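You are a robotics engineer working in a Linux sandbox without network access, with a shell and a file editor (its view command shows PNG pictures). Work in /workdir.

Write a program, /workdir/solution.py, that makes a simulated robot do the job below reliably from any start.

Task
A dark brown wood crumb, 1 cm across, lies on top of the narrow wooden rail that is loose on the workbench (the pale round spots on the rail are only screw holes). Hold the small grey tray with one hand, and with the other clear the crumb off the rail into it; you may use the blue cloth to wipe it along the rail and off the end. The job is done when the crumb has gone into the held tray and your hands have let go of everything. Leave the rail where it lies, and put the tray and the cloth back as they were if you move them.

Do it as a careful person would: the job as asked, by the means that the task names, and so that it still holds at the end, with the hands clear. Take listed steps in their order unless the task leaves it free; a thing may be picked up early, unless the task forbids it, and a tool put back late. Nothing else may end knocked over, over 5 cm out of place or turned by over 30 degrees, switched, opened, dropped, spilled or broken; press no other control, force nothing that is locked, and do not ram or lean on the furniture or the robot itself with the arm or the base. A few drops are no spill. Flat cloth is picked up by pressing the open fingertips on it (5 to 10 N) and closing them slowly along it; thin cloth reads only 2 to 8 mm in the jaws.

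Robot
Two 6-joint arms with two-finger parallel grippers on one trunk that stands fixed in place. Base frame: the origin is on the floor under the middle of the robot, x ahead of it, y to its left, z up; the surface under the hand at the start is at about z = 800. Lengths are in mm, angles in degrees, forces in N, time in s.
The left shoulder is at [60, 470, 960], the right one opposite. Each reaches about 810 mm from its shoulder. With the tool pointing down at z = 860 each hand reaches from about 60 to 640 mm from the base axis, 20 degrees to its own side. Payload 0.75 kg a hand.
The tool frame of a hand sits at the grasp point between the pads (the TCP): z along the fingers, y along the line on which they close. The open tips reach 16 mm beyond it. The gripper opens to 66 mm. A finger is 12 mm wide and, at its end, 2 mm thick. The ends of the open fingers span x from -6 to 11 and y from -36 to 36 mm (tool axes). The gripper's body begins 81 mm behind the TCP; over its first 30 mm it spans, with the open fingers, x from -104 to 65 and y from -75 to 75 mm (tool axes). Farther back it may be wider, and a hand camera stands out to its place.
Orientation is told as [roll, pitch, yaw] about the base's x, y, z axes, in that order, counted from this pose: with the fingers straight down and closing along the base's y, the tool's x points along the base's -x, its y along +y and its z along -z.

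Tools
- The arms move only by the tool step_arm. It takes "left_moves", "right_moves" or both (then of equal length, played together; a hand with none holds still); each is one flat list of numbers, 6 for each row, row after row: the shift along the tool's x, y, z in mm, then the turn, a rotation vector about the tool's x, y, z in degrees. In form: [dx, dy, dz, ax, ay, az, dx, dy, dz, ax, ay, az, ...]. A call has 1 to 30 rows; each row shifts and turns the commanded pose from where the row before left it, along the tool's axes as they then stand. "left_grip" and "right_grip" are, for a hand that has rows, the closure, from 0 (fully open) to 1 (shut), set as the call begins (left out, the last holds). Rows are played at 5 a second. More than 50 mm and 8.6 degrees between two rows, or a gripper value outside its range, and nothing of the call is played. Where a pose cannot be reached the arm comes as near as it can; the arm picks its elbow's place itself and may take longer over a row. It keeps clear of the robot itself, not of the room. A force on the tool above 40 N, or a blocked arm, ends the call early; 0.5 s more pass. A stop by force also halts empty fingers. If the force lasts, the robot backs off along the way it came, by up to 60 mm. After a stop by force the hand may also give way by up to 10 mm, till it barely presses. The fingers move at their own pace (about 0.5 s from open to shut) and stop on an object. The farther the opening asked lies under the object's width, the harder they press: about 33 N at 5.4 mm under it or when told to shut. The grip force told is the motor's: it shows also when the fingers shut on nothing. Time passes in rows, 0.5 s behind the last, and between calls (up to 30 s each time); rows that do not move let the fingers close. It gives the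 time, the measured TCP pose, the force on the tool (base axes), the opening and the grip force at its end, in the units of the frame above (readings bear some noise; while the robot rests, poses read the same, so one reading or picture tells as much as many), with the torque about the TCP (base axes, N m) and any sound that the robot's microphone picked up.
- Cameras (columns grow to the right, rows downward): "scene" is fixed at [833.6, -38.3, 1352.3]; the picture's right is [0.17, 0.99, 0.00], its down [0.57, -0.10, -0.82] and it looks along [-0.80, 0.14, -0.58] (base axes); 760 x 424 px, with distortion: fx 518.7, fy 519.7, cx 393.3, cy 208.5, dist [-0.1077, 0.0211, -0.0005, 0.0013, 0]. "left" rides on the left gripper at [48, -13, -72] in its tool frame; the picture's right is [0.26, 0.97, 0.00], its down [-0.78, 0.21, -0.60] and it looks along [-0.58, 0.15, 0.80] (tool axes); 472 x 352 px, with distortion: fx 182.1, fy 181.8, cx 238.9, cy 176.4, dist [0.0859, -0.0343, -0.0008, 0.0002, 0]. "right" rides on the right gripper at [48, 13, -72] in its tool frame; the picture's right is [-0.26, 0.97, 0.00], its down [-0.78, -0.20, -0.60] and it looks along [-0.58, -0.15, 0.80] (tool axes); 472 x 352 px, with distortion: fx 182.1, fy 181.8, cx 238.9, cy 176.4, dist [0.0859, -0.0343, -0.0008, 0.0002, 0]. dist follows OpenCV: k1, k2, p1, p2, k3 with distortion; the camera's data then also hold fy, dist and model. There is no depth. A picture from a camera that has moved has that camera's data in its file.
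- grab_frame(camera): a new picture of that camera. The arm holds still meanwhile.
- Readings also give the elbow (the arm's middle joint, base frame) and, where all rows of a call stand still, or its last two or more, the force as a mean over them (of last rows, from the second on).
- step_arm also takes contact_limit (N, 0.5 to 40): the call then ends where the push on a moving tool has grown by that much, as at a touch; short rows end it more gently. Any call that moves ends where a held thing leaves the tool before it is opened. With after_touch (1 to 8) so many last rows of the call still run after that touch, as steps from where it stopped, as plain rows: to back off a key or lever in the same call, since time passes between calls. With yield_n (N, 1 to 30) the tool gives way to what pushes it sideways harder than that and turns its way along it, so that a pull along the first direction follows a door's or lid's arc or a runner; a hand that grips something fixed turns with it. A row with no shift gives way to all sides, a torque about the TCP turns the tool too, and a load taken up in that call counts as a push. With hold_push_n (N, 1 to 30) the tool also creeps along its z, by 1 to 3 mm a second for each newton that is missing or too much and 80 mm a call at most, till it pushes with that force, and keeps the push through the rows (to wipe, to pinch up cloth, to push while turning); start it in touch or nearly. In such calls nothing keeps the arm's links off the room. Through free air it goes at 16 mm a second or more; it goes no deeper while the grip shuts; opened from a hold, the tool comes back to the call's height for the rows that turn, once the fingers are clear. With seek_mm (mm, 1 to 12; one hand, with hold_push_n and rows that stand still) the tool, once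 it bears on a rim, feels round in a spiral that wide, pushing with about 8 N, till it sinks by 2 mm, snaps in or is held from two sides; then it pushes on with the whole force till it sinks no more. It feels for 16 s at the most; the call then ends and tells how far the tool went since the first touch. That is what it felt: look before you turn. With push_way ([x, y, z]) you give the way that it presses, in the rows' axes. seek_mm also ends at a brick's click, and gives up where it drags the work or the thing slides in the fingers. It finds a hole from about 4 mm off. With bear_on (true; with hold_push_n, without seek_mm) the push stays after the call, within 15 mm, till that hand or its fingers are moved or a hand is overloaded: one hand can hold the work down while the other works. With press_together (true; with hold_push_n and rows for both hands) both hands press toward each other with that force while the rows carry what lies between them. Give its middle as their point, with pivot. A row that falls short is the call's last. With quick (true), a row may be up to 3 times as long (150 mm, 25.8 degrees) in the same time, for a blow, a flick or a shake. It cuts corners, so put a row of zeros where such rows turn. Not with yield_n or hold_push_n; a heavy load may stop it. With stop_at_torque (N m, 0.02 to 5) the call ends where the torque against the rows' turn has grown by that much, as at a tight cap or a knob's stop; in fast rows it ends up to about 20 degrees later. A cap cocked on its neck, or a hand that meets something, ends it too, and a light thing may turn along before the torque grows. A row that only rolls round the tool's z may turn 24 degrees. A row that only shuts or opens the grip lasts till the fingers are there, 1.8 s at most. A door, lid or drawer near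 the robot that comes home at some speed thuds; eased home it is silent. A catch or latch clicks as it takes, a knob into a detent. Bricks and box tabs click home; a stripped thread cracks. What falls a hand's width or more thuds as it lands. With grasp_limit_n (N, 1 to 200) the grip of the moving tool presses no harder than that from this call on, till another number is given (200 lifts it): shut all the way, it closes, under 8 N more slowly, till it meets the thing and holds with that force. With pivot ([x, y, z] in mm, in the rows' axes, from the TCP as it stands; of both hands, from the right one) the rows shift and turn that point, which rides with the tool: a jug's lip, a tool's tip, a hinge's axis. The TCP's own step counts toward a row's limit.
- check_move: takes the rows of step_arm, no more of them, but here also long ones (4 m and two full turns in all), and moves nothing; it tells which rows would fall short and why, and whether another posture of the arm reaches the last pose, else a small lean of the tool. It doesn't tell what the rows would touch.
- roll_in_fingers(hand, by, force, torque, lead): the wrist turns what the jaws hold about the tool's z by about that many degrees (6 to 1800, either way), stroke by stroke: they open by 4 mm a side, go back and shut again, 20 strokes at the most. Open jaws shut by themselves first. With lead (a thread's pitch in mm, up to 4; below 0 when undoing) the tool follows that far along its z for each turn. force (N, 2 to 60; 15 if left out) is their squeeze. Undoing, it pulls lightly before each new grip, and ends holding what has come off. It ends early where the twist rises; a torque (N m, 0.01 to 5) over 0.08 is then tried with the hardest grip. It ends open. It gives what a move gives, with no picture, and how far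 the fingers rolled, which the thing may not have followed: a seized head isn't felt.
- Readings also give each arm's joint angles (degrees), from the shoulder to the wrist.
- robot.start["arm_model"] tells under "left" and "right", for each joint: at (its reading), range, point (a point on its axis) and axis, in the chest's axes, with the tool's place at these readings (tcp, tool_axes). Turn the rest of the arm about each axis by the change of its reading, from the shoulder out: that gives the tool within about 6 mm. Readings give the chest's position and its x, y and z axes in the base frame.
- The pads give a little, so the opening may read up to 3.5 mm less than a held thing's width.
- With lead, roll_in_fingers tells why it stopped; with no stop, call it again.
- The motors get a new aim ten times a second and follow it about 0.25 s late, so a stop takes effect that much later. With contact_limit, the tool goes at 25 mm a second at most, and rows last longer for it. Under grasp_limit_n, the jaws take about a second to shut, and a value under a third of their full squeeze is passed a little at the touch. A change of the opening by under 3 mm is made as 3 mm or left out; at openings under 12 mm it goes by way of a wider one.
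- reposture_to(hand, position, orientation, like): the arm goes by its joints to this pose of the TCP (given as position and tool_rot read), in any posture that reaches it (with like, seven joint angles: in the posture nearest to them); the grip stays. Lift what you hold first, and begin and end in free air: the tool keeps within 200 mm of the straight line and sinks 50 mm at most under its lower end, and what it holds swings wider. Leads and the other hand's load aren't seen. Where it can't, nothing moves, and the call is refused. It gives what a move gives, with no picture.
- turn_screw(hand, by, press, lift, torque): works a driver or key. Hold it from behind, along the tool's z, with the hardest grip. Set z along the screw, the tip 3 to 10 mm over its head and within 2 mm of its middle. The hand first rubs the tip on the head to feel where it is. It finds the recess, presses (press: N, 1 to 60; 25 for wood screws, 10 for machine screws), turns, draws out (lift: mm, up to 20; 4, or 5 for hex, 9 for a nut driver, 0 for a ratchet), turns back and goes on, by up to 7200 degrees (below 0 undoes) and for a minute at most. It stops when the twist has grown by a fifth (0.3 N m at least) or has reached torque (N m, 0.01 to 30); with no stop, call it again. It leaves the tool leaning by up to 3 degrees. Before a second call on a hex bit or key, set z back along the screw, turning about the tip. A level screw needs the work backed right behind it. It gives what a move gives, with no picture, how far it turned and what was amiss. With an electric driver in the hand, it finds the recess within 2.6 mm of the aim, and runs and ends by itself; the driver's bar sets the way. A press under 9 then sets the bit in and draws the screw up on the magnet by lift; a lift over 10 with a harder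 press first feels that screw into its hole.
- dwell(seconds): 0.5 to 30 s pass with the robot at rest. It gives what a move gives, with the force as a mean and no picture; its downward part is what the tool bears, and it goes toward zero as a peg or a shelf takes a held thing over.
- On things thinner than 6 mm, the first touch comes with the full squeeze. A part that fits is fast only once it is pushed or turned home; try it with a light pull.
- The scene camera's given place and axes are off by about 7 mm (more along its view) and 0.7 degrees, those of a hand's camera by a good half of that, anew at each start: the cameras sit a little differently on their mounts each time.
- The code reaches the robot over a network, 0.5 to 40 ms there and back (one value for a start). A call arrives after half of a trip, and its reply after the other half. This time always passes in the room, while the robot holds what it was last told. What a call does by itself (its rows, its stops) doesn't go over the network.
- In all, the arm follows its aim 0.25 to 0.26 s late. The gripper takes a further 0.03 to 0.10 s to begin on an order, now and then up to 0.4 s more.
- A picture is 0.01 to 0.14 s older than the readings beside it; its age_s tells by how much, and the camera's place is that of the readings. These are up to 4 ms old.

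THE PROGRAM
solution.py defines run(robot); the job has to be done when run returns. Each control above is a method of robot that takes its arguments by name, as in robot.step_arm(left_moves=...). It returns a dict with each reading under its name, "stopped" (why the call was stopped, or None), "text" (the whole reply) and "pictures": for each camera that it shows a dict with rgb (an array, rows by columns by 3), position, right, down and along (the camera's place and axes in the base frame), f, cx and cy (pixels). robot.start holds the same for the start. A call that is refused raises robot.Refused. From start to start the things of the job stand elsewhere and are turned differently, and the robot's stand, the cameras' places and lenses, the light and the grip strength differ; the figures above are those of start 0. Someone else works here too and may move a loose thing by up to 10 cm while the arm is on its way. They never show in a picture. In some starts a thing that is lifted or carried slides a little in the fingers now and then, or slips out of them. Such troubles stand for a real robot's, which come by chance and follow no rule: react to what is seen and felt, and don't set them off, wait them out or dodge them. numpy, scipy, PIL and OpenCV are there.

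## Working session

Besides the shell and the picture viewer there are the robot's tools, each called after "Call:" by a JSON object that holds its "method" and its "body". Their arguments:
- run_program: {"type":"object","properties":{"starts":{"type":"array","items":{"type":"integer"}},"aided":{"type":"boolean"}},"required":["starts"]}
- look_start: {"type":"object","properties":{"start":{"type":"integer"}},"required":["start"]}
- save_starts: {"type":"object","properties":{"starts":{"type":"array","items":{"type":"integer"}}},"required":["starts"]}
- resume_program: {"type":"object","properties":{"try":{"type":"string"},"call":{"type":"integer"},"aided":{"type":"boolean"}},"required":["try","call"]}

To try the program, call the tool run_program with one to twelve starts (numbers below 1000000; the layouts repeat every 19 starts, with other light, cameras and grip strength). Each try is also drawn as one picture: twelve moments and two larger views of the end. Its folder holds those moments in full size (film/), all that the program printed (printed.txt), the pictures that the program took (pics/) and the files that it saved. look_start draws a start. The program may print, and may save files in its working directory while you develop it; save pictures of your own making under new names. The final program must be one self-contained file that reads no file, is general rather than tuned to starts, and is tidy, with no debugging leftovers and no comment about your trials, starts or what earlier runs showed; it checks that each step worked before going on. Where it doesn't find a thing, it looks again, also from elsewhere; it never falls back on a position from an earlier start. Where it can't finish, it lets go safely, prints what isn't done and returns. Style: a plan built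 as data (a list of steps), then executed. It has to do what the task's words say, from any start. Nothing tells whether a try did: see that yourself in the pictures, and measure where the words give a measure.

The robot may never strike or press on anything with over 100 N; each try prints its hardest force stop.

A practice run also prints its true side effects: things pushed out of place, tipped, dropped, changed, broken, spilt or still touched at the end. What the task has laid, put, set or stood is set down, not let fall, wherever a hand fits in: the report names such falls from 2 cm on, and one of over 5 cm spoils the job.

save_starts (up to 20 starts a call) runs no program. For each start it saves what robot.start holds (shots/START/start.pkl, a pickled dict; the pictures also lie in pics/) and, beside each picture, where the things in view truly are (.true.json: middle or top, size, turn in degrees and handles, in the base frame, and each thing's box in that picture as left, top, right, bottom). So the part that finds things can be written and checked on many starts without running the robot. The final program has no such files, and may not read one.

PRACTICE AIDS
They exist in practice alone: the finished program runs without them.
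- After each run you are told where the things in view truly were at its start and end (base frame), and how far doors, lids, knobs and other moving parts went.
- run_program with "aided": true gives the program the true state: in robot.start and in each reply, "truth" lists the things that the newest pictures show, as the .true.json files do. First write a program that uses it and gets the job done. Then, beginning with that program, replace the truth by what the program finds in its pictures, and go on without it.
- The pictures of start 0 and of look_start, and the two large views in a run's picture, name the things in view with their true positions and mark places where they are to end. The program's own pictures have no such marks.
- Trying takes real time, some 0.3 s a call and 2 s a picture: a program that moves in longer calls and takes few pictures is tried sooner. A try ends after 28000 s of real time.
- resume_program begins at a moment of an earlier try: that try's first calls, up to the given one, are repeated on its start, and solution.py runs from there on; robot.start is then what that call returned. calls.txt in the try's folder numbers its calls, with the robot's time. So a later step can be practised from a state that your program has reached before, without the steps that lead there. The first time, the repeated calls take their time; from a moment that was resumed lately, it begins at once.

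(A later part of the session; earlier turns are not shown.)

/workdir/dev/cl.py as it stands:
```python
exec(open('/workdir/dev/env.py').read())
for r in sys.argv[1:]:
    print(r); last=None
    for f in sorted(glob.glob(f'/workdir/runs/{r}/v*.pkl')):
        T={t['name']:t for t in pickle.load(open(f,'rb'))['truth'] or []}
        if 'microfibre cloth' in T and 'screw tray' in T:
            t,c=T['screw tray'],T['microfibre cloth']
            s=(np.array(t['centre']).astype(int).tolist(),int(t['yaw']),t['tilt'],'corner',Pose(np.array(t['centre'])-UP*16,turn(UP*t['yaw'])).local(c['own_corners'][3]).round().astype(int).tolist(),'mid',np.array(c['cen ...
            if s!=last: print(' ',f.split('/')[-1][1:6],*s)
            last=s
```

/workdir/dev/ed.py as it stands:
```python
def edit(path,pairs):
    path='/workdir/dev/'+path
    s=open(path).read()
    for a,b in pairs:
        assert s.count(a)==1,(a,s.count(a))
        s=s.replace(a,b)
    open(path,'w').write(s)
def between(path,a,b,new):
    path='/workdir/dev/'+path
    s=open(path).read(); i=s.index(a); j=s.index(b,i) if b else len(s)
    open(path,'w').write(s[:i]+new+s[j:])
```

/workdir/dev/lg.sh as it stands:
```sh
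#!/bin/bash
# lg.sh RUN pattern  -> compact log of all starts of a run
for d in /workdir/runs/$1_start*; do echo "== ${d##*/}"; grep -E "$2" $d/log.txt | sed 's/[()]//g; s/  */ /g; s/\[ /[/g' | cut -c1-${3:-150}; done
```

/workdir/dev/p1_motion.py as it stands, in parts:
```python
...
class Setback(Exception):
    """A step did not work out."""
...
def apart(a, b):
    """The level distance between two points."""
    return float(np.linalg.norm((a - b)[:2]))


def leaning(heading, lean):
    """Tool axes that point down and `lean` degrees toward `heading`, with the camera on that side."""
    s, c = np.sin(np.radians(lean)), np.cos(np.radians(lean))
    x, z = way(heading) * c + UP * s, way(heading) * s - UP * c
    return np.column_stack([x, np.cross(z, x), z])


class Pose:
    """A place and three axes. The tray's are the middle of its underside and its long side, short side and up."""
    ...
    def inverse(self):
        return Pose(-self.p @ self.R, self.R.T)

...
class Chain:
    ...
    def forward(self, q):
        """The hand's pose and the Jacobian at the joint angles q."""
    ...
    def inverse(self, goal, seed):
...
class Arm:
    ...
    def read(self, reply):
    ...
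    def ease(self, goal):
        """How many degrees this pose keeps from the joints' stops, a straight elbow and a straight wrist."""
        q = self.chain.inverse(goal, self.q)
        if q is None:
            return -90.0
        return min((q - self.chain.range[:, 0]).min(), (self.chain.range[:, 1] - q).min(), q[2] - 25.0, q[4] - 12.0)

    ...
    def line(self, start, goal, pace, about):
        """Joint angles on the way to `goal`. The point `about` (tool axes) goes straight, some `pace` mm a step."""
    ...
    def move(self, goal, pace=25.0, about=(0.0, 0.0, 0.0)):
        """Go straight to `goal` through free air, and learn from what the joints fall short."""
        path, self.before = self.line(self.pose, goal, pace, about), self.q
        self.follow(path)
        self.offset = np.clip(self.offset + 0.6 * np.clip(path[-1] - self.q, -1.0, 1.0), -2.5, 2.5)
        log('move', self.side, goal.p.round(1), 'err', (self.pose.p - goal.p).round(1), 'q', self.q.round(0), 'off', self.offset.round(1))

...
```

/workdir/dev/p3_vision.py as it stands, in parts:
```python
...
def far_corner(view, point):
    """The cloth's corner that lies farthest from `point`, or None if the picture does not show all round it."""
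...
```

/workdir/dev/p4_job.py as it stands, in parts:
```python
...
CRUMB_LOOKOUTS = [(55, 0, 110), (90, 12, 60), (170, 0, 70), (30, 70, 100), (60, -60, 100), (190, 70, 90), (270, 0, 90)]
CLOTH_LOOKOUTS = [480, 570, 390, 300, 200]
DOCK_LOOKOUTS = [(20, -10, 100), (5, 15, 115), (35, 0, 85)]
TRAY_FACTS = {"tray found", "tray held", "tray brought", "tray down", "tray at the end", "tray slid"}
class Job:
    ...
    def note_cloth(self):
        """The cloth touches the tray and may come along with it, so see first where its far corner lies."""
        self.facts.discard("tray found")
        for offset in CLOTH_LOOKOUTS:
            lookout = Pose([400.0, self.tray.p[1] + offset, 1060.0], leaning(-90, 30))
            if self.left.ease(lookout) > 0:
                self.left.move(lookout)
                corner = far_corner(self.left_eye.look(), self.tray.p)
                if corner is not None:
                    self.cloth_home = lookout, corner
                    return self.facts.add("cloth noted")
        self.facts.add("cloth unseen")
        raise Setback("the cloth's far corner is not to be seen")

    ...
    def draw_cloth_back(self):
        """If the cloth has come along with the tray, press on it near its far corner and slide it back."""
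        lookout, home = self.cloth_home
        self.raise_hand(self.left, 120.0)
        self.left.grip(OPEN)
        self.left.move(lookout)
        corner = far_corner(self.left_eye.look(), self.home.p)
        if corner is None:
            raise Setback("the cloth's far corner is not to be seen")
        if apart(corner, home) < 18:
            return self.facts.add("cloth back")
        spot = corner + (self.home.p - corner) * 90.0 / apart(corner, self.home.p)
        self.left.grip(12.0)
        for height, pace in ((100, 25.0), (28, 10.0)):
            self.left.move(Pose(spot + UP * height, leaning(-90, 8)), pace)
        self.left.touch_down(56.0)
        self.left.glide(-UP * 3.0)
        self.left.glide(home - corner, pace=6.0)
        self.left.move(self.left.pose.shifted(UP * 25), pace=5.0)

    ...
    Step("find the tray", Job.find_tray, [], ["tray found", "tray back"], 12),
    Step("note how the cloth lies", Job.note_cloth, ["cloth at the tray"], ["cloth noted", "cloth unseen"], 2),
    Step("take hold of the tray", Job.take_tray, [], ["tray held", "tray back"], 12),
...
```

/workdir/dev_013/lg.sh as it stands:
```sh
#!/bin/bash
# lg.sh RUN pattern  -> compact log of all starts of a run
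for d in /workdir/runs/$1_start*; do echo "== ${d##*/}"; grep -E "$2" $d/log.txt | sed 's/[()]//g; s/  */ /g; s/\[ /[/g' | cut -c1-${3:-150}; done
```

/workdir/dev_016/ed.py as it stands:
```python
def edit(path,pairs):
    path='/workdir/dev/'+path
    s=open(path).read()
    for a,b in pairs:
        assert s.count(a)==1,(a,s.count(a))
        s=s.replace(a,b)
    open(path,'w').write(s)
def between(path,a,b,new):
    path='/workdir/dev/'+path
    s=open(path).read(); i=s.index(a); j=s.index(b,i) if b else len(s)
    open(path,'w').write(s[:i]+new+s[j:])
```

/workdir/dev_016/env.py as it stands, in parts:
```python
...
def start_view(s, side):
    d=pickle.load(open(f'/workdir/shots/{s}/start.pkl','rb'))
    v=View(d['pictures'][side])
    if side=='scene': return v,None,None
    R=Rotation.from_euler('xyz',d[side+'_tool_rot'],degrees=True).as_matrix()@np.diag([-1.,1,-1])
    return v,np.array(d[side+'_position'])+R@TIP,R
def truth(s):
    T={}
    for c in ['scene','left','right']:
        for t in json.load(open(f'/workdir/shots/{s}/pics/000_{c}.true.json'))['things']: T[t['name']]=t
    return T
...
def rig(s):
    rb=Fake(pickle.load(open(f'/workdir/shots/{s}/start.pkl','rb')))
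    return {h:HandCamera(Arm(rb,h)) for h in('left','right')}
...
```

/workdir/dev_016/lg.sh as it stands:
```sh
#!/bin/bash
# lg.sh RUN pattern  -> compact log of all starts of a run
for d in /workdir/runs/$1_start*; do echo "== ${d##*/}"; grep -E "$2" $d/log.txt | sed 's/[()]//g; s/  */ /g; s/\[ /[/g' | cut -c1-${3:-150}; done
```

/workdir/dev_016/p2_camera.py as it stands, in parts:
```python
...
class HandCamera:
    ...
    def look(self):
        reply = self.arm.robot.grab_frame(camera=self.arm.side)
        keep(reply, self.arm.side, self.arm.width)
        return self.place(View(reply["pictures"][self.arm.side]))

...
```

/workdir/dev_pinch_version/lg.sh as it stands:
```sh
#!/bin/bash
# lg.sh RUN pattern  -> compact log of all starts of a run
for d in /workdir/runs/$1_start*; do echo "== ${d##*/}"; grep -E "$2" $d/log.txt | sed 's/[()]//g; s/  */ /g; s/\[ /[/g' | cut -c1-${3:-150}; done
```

View /tmp/a.png

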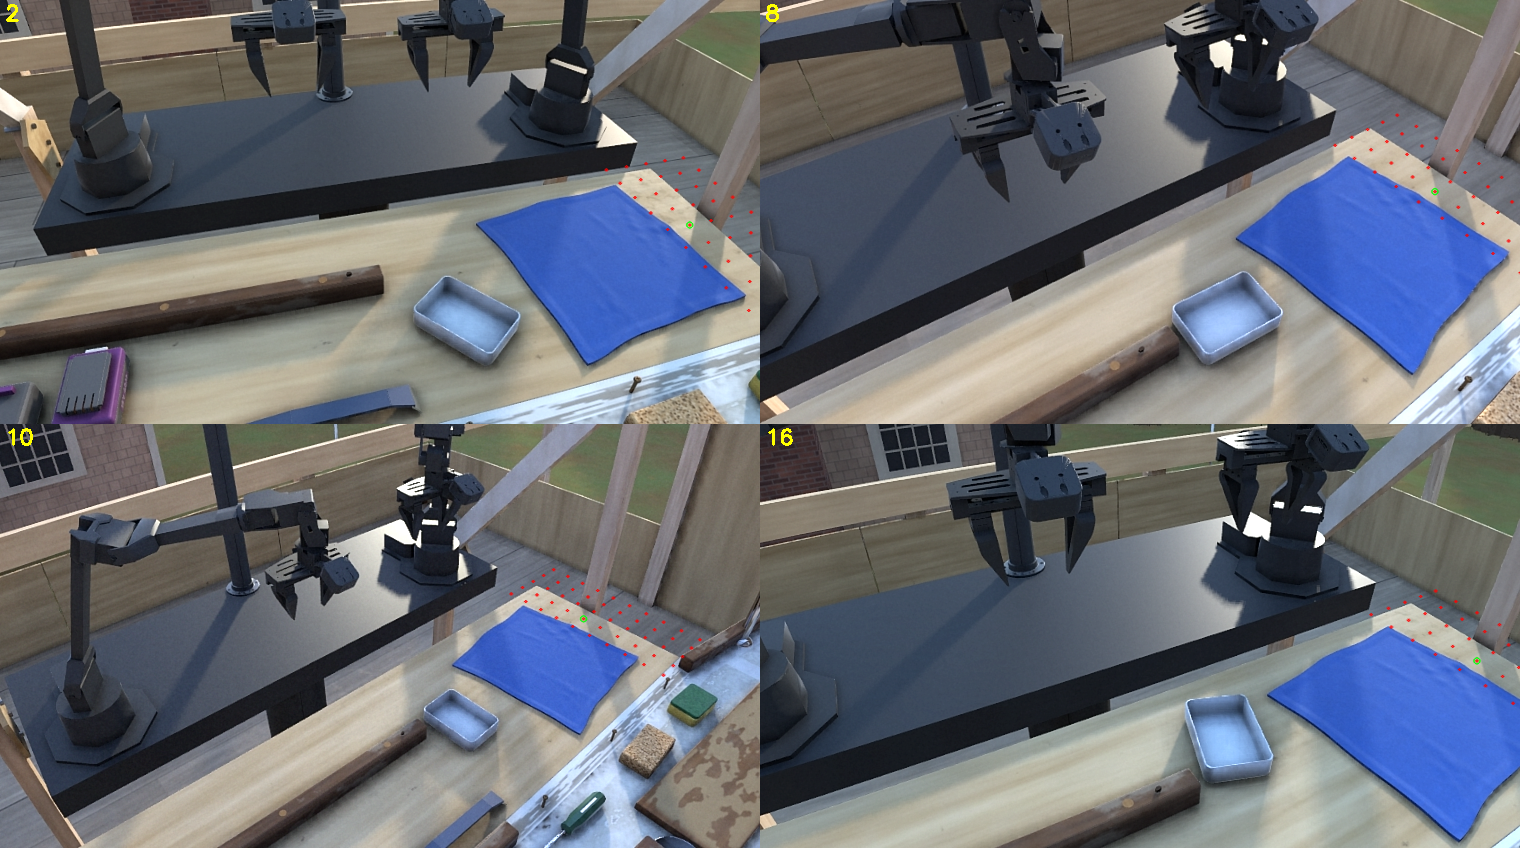

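```bash
cd /workdir && cat > /tmp/c.py <<'EOF'
exec(open('/workdir/dev/env.py').read())
A=[];B=[]
for s,uv in ((2,(745,150)),(8,(1470-760,110)),(10,(610,520-424))):
    v,_,_=start_view(s,'scene'); T=truth(s); rx,ry=T['aft toe rail']['centre'][:2]
    n=cv2.undistortPoints(np.array([[uv]],float),v.K,v.dist)[0,0]; d=np.r_[n,1]@v.axes
    o=v.origin-[rx,ry,0]; nn=np.array([-d[1],d[0]])/np.hypot(*d[:2]); A.append(nn);B.append(nn@o[:2])
print('post rel rail',np.linalg.lstsq(np.array(A),np.array(B),rcond=None)[:2])
arm=rig(17)['left'].arm
print(arm.chain.range.T)
a=Pose([328,221,950],leaning(-90,32)); arm.q=arm.chain.inverse(a,[27,-5,122,36,53,98]); 
p=arm.line(a,Pose([400,612,1060],leaning(-90,30)),25.,np.zeros(3))
for i,q in enumerate(p):
    P,J=arm.chain.forward(q); Jm=J.copy(); Jm[:3]*=180/np.pi/1000
    F=np.linalg.inv(Jm.T)[:3]
    print(i+1,P.p.round(),q.round(),np.linalg.norm(F,axis=0).round(1))
EOF
python3 /tmp/c.py; grep -h STOP runs/*/log.txt | cut -c1-110 | sort | uniq -c
```

```text
post rel rail (array([ -49.7, 1023.8]), array([4.7]))
[[-175. -104.    2. -175. -105. -175.]
 [ 175.   70.  178.  175.  126.  175.]]
1 [330. 232. 953.] [ 25.  -6. 122.  36.  56.  96.] [3.4 3.5 4.  1.4 3.4 3.9]
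2 [332. 245. 957.] [ 22.  -7. 122.  35.  58.  95.] [3.4 3.5 4.  1.3 3.4 3.9]
3 [335. 260. 961.] [ 19.  -8. 122.  35.  60.  93.] [3.4 3.5 4.  1.2 3.4 3.8]
4 [338. 277. 966.] [ 16.  -9. 122.  35.  62.  91.] [3.5 3.5 4.  1.1 3.4 3.7]
5 [342. 296. 971.] [ 12.  -9. 121.  34.  65.  88.] [3.5 3.5 4.  0.9 3.4 3.7]
6 [345. 316. 977.] [  8. -10. 120.  34.  68.  86.] [3.5 3.5 4.1 0.8 3.4 3.6]
7 [349. 337. 983.] [  4. -10. 119.  33.  72.  83.] [3.4 3.4 4.1 0.7 3.4 3.5]
8 [353. 359. 989.] [ -0. -10. 118.  33.  75.  80.] [3.4 3.4 4.1 0.6 3.4 3.4]
9 [358. 382. 995.] [ -4.  -9. 116.  32.  78.  77.] [3.4 3.4 4.2 0.5 3.4 3.3]
10 [ 362.  405. 1002.] [ -9.  -8. 113.  31.  81.  75.] [3.3 3.3 4.2 0.5 3.3 3.3]
11 [ 366.  428. 1008.] [-13.  -7. 111.  30.  85.  72.] [3.2 3.3 4.3 0.5 3.3 3.2]
12 [ 370.  451. 1015.] [-16.  -5. 108.  29.  88.  70.] [3.1 3.3 4.4 0.6 3.3 3.1]
13 [ 375.  474. 1021.] [-20.  -4. 105.  29.  91.  67.] [3.  3.3 4.5 0.6 3.3 3. ]
14 [ 379.  496. 1027.] [-23.  -2. 101.  28.  93.  65.] [2.9 3.3 4.7 0.6 3.2 3. ]
15 [ 383.  517. 1033.] [-26.   0.  97.  27.  96.  64.] [2.8 3.3 4.8 0.7 3.2 2.9]
16 [ 386.  537. 1039.] [-28.   3.  94.  27.  99.  62.] [2.7 3.3 5.  0.7 3.2 2.9]
17 [ 390.  556. 1044.] [-31.   5.  90.  26. 101.  61.] [2.6 3.3 5.2 0.7 3.3 2.8]
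18 [ 393.  573. 1049.] [-32.   7.  86.  26. 103.  60.] [2.5 3.4 5.4 0.7 3.3 2.8]
19 [ 396.  588. 1053.] [-34.   9.  83.  26. 105.  59.] [2.5 3.5 5.7 0.8 3.3 2.8]
20 [ 398.  601. 1057.] [-35.  11.  79.  25. 107.  58.] [2.4 3.5 5.9 0.8 3.4 2.8]
21 [ 400.  612. 1060.] [-36.  12.  77.  25. 108.  58.] [2.4 3.6 6.1 0.8 3.5 2.8]
      1 STOP left stopped in row 15 (left hand): the force on the tool passed its limit at 47 N (the readings are from
      1 STOP left stopped in row 15 (left hand): the force on the tool passed its limit at 51 N (the readings are from
      1 STOP left stopped in row 16 (left hand): the force on the tool passed its limit at 48 N (the readings are from
      1 STOP left stopped in row 17 (left hand): the force on the tool passed its limit at 47 N (the readings are from
      1 STOP left stopped in row 3 (left hand): the force on the tool passed its limit at 40 N (the readings are from 
      3 STOP left stopped in row 6 (left hand): the force on the tool passed its limit at 40 N (the readings are from 
      1 STOP right stopped in row 15 (right hand): the held thing left the tool; the commanded pose is now the measure
      1 STOP right stopped in row 2 (right hand): the held thing left the tool; the commanded pose is now the measured
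      2 STOP right stopped in row 4 (right hand): the held thing left the tool; the commanded pose is now the measured
      1 STOP right stopped in row 7 (right hand): the held thing left the tool; the commanded pose is now the measured
```

```bash
cd /workdir; cat > /tmp/e6.py <<'EOF'
exec(open('/workdir/dev/ed.py').read())
edit('p4_job.py',[
('CLOTH_LOOKOUTS = [480, 570, 390, 300, 200]\n','CLOTH_LOOKOUTS = [Pose([x, 400, 1090], leaning(180, lean)) for x, lean in ((420, -27), (460, -35), (400, -10), (380, 10))]\n'),
('''        for offset in CLOTH_LOOKOUTS:
            lookout = Pose([400.0, self.tray.p[1] + offset, 1060.0], leaning(-90, 30))
            if self.left.ease(lookout) > 0:
                self.left.move(lookout)
                corner = far_corner(self.left_eye.look(), self.tray.p)
                if corner is not None:
                    self.cloth_home = lookout, corner
                    return self.facts.add("cloth noted")
        self.facts.add("cloth unseen")
''','''        self.facts.add("cloth looked at")
        for lookout in CLOTH_LOOKOUTS:
            self.left.move(lookout)
            corner = far_corner(self.left_eye.look(), self.tray.p)
            if corner is not None:
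                self.cloth_home = lookout, corner
                return self.facts.add("cloth noted")
'''),
('''["cloth noted", "cloth unseen"], 2)''','''["cloth looked at"], 1)'''),
('''        if corner is None:
            raise Setback("the cloth's far''','''        if corner is None or apart(corner, home) > 200:
            raise Setback("the cloth's far'''),
('leaning(-90, 8)), pace)','leaning(180, 0)), pace)'),
])
EOF
python3 /tmp/e6.py && ./build.sh && cat > /tmp/c.py <<'EOF'
exec(open('/workdir/dev/env.py').read())
arm=rig(17)['left'].arm
for l in CLOTH_LOOKOUTS+[Pose([560,490,805],leaning(180,0)),Pose([600,510,900],leaning(180,0))]: print(arm.ease(l),arm.chain.inverse(l,arm.q).round())
EOF
python3 /tmp/c.py
```

```text
1304 solution.py
55.40540394011407 [ 15. -17. 103.  -7.  67.  16.]
44.525828845409066 [ 14. -14. 104. -10.  57.  17.]
38.61719941885066 [13. -9. 92. -2. 87. 13.]
17.666054129432 [ 11.   2.  80.   2. 108.  12.]
31.483269542689335 [-2. 39. 79. -0. 63. -2.]
28.632607383051216 [-4. 41. 54. -0. 84. -4.]
```

Call:
{"method": "run_program", "body": {"starts": [15,17], "aided": true}}

```text
start 15: the program ran to its end; ended at 384 s after 349 calls; force stops 0; side effects: none; picture: runs/019_start15/film.png
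truly, at the start (base frame, mm): screw tray middle [328.0, 136.0, 816.0], turned -102.0 degrees; bung chip middle [420.0, -80.0, 840.0], turned 90.0 degrees; microfibre cloth middle [449.0, 350.0, 803.0], its own corners [[637.0, 206.0, 804.0], [593.0, 527.0, 803.0], [272.0, 488.0, 804.0], [318.0, 170.0, 807.0]], 100% lying open; aft toe rail middle [420.0, -350.0, 819.0], turned 90.0 degrees; flat pry bar middle [625.0, -181.0, 812.0], turned 90.0 degrees; spare pack release button middle [473.0, -440.0, 825.0], slid to -0.0 (shut 0.0, open 4.0); toe rail screw middle [688.0, 12.0, 807.0], turned 90.0 degrees; toe rail screw middle [688.0, 243.0, 807.0], turned 90.0 degrees; battery pack middle [530.0, -440.0, 822.0], turned 180.0 degrees
truly, at the end (base frame, mm): screw tray middle [341.0, 161.0, 822.0], turned -99.0 degrees; aft toe rail middle [420.0, -350.0, 819.0], turned 90.0 degrees; microfibre cloth middle [471.0, 311.0, 808.0], its own corners [[628.0, 184.0, 805.0], [583.0, 503.0, 803.0], [289.0, 372.0, 804.0], [331.0, 199.0, 848.0]], 77% lying open; toe rail screw middle [688.0, 473.0, 807.0], turned 90.0 degrees; flat pry bar middle [625.0, -181.0, 812.0], turned 90.0 degrees; spare pack release button middle [473.0, -440.0, 825.0], slid to -0.0 (shut 0.0, open 4.0); battery pack middle [530.0, -440.0, 822.0], turned 180.0 degrees; sponge middle [760.0, 450.0, 816.0]; toe rail screw middle [688.0, 243.0, 807.0], turned 90.0 degrees; sanding block middle [755.0, 260.0, 815.0], turned 92.0 degrees; forward toe rail middle [688.0, -402.0, 819.0], turned 90.0 degrees; toe rail screw middle [688.0, 12.0, 807.0], turned 90.0 degrees; battery charger middle [560.0, -585.0, 824.0], turned 90.0 degrees; rubber mallet middle [795.0, -440.0, 825.0], turned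 93.0 degrees; teak dropboard middle [905.0, 390.0, 809.0], turned 86.0 degrees; long screwdriver middle [745.0, -31.0, 813.0], turned -92.0 degrees
truly, parts that move: spare pack release button slides from 0 (shut) to 4 (open) mm: -0 at the start, -0 to -0 on the way, -0 at the end
Not done: draw the cloth back; see that the crumb is still in the tray; clear the hands

start 17: the program ran to its end; ended at 339 s after 284 calls; force stops 0; side effects: none; picture: runs/019_start17/film.png
truly, at the start (base frame, mm): screw tray middle [323.0, 132.0, 816.0], turned 24.0 degrees; bung chip middle [420.0, -80.0, 840.0], turned 90.0 degrees; aft toe rail middle [420.0, -350.0, 819.0], turned 90.0 degrees; flat pry bar middle [625.0, -181.0, 812.0], turned 90.0 degrees; microfibre cloth middle [449.0, 350.0, 803.0], its own corners [[636.0, 206.0, 804.0], [593.0, 527.0, 803.0], [272.0, 489.0, 804.0], [316.0, 172.0, 807.0]], 100% lying open; toe rail screw middle [688.0, 12.0, 807.0], turned 90.0 degrees; battery pack middle [530.0, -440.0, 822.0], turned 180.0 degrees
truly, at the end (base frame, mm): screw tray middle [324.0, 132.0, 818.0], turned 27.0 degrees; bung chip middle [276.0, 96.0, 808.0], turned -63.0 degrees; aft toe rail middle [419.0, -350.0, 819.0], turned 90.0 degrees; microfibre cloth middle [478.0, 322.0, 805.0], its own corners [[672.0, 226.0, 829.0], [591.0, 511.0, 803.0], [296.0, 410.0, 804.0], [359.0, 298.0, 811.0]], 79% lying open; flat pry bar middle [625.0, -181.0, 812.0], turned 90.0 degrees; spare pack release button middle [473.0, -440.0, 825.0], slid to -0.0 (shut 0.0, open 4.0); battery pack middle [530.0, -440.0, 822.0], turned 180.0 degrees; forward toe rail middle [688.0, -402.0, 819.0], turned 90.0 degrees;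 toe rail screw middle [688.0, 12.0, 807.0], turned 90.0 degrees; toe rail screw middle [688.0, 243.0, 807.0], turned 90.0 degrees; battery charger middle [560.0, -585.0, 824.0], turned 90.0 degrees
truly, parts that move: spare pack release button slides from 0 (shut) to 4 (open) mm: -0 at the start, -0 to -0 on the way, -0 at the end
Setback (see that the crumb is still in the tray): the tray does not stand as it stood
Setback (put the tray back): the tray has slid in the fingers
Setback: the tray has slid in the fingers
Done: the crumb is in the tray, and the tray is back in its place.
```

```bash
cd /workdir; python3 dev/cl.py 019_start15 019_start17 | cut -c1-90 | awk '!/_r /' | tail -42; dev/lg.sh 019 'far corner' 60 | tr '\n' ' '; sed 's/[()]//g; s/  */ /g; s/\[ /[/g' runs/019_start15/log.txt | awk '/STEP draw/{n++} n==1' | cut -c1-70 | tail -12
```

```text
019_start15
  011_l [332, 135, 834] -102 1 corner [-31, -17, 7] mid [450, 348] 1.0
  012_l [398, 88, 829] -93 1 corner [-31, -18, 7] mid [465, 320] 1.0
  018_l [424, 37, 816] -91 0 corner [-31, -17, 13] mid [474, 276] 1.0
  029_l [329, 141, 832] -100 2 corner [-31, -13, 9] mid [457, 290] 0.8
  030_l [328, 139, 822] -99 5 corner [-35, -13, 41] mid [454, 290] 0.77
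  032_l [341, 161, 822] -98 5 corner [-36, -15, 42] mid [471, 310] 0.77
  033_l [341, 161, 822] -99 5 corner [-36, -16, 42] mid [471, 310] 0.77
  035_l [341, 161, 822] -99 5 corner [-36, -16, 42] mid [471, 311] 0.77
019_start17
  011_l [323, 131, 837] 24 2 corner [11, 40, 9] mid [449, 349] 1.0
  012_l [418, 79, 834] 95 3 corner [20, 39, 24] mid [426, 289] 0.94
  018_l [424, 37, 823] 89 6 corner [22, 39, 27] mid [423, 264] 0.96
  029_l [325, 132, 833] 28 2 corner [14, 40, 13] mid [420, 273] 0.83
  030_l [318, 130, 823] 30 6 corner [48, 101, 4] mid [420, 278] 0.8
  032_l [345, 181, 823] 24 5 corner [59, 100, 4] mid [478, 316] 0.78
  033_l [345, 181, 823] 24 5 corner [59, 101, 4] mid [478, 320] 0.79
  035_l [345, 181, 823] 24 5 corner [59, 101, 4] mid [478, 321] 0.79
  042_l [345, 180, 832] 23 6 corner [58, 104, -5] mid [478, 322] 0.79
  043_l [326, 138, 830] 26 3 corner [99, 130, -3] mid [478, 322] 0.79
  045_l [325, 134, 819] 25 3 corner [99, 135, 8] mid [478, 322] 0.79
  050_l [326, 134, 838] 25 3 corner [99, 135, -11] mid [478, 322] 0.79
  051_l [324, 133, 834] 27 2 corner [105, 132, -7] mid [478, 322] 0.79
  052_l [324, 132, 818] 27 3 corner [107, 132, 9] mid [478, 322] 0.79
== 019_start15 far corner [565.5 499.5 817.1] 8748 far corner [531.6 466.1 811.3] 6868 far corner [563.6 478.1 811.3] 7887 far corner [563.6 478.1 811.3] 8303 far corner [563.6 478.1 811.3] 8388 far corner [565.6 478.1 811.3] 8167 far corner [563.6 478.1 811.3] 8160 far corner [565.6 478.1 811.3] 8050 far corner [563.6 478.1 811.3] 8133 == 019_start17 far corner [600. 521. 806.1] 8771 far corner [508.5 482.9 802.7] 3873 far corner [606.5 492.9 802.7] 8043 far corner [600.5 500.9 802.7] 8279 far corner [598.5 502.9 802.7] 8070 far corner [598.5 504.9 802.7] 8068 far corner [598.5 504.9 802.7] 8719 glide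 left [485.7 388.7 812.1] err [1.4 -0.2 -1.6]
glide left [485.7 388.7 810.1] err [1.5 -0.3 -0.4]
glide left [485.7 388.7 808.1] err [1.6 -0.3 -1.3]
glide left [485.7 388.7 806.1] err [1.5 -0.1 -1.2]
glide left [485.7 388.7 804.1] err [1.5 -0.1 -0.7]
glide left [485.7 388.7 802.1] err [1.7 -0.1 1. ]
glide left [485.7 388.7 800.1] err [2.6 -0.3 2.8]
glide left [485.7 388.7 798.1] err [3.5 -0.3 4.6]
glide left [485.7 388.7 803.1] err [3.2 -0.3 -0.4]
glide left [485.7 388.7 800.1] err [3.3 -0.3 2.7]
glide left [519.6 422.1 806. ] err [-1.1 -2.6 -1.8]
move left [518.5 419.5 829.2] err [-0.3 1. -0.8] q [6. 30. 89. 1. 62. 
```

View /workdir/runs/019_start17/film.png

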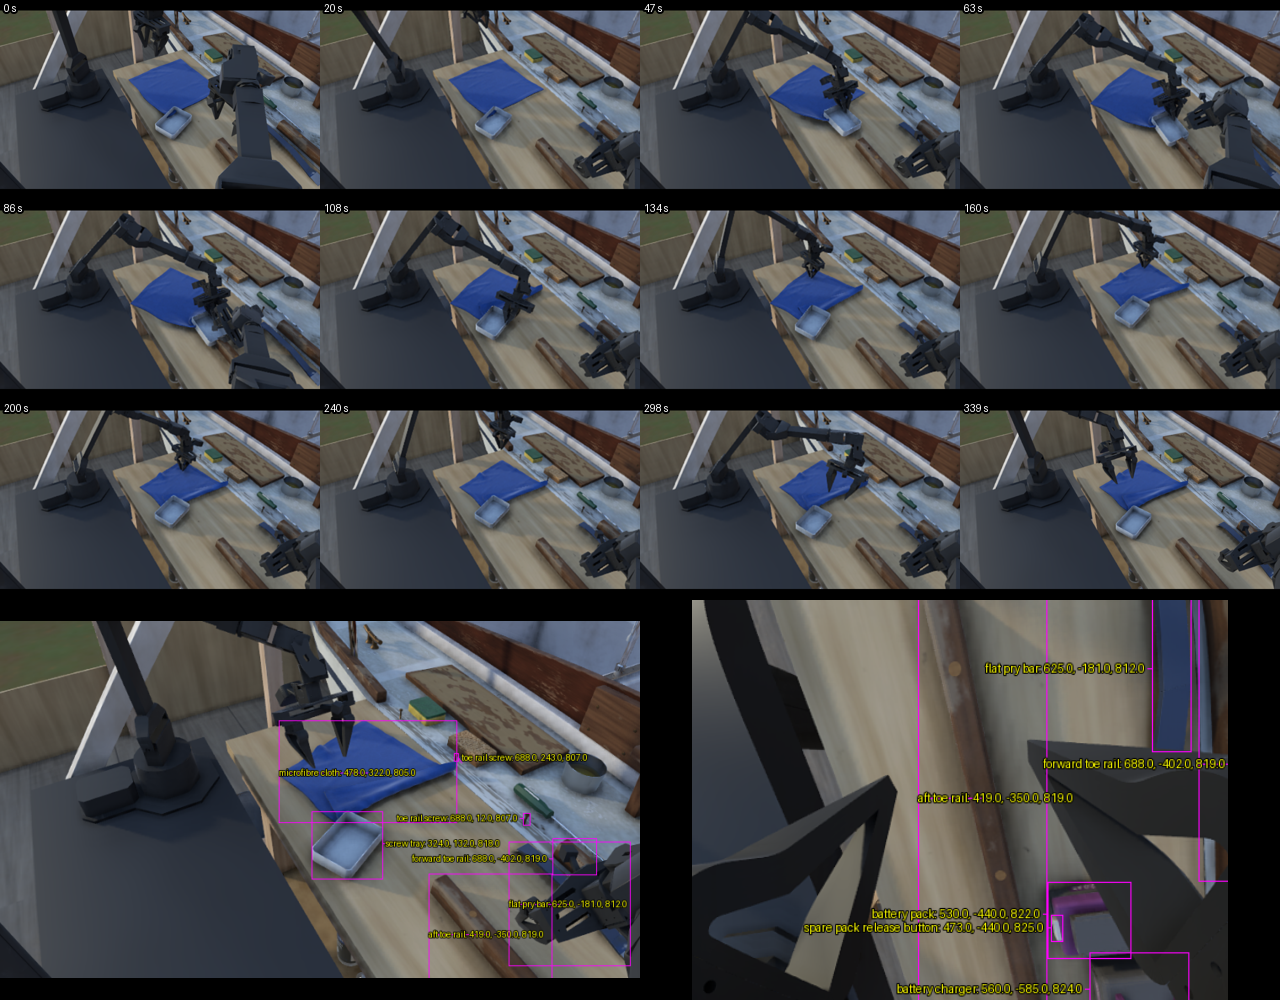

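```bash
cd /workdir; ls; wc -l dev/*.py solution.py; cat dev/build.sh build.sh 2>/dev/null
```

```text
build.sh
dev
dev_013
dev_016
dev_pinch_version
pics
runs
shots
solution.py
start0
summ.py
    10 dev/cl.py
    10 dev/crop.py
    14 dev/dock.py
    11 dev/ed.py
    43 dev/env.py
    21 dev/geo.py
    31 dev/kin.py
    55 dev/lib0.py
    13 dev/mkset.py
    11 dev/mont.py
    11 dev/mp.py
    11 dev/p0_debug.py
   228 dev/p1_motion.py
   153 dev/p2_camera.py
   282 dev/p3_vision.py
   630 dev/p4_job.py
    11 dev/pushes.py
    16 dev/replay_tray.py
    17 dev/sw.py
    21 dev/t_fit.py
    19 dev/t_hyst.py
    41 dev/t_pinch.py
    61 dev/t_pinch2.py
    42 dev/t_sweep.py
  1304 solution.py
  3066 total
#!/bin/bash
cd /workdir
if [ "$1" = final ]; then cat dev/p[1-4]*.py | grep -vE '^\s*(log|keep)\(' > solution.py
else cat dev/p[0-4]*.py > solution.py; fi
python3 -m py_compile solution.py && rm -rf __pycache__ && wc -l solution.py
```

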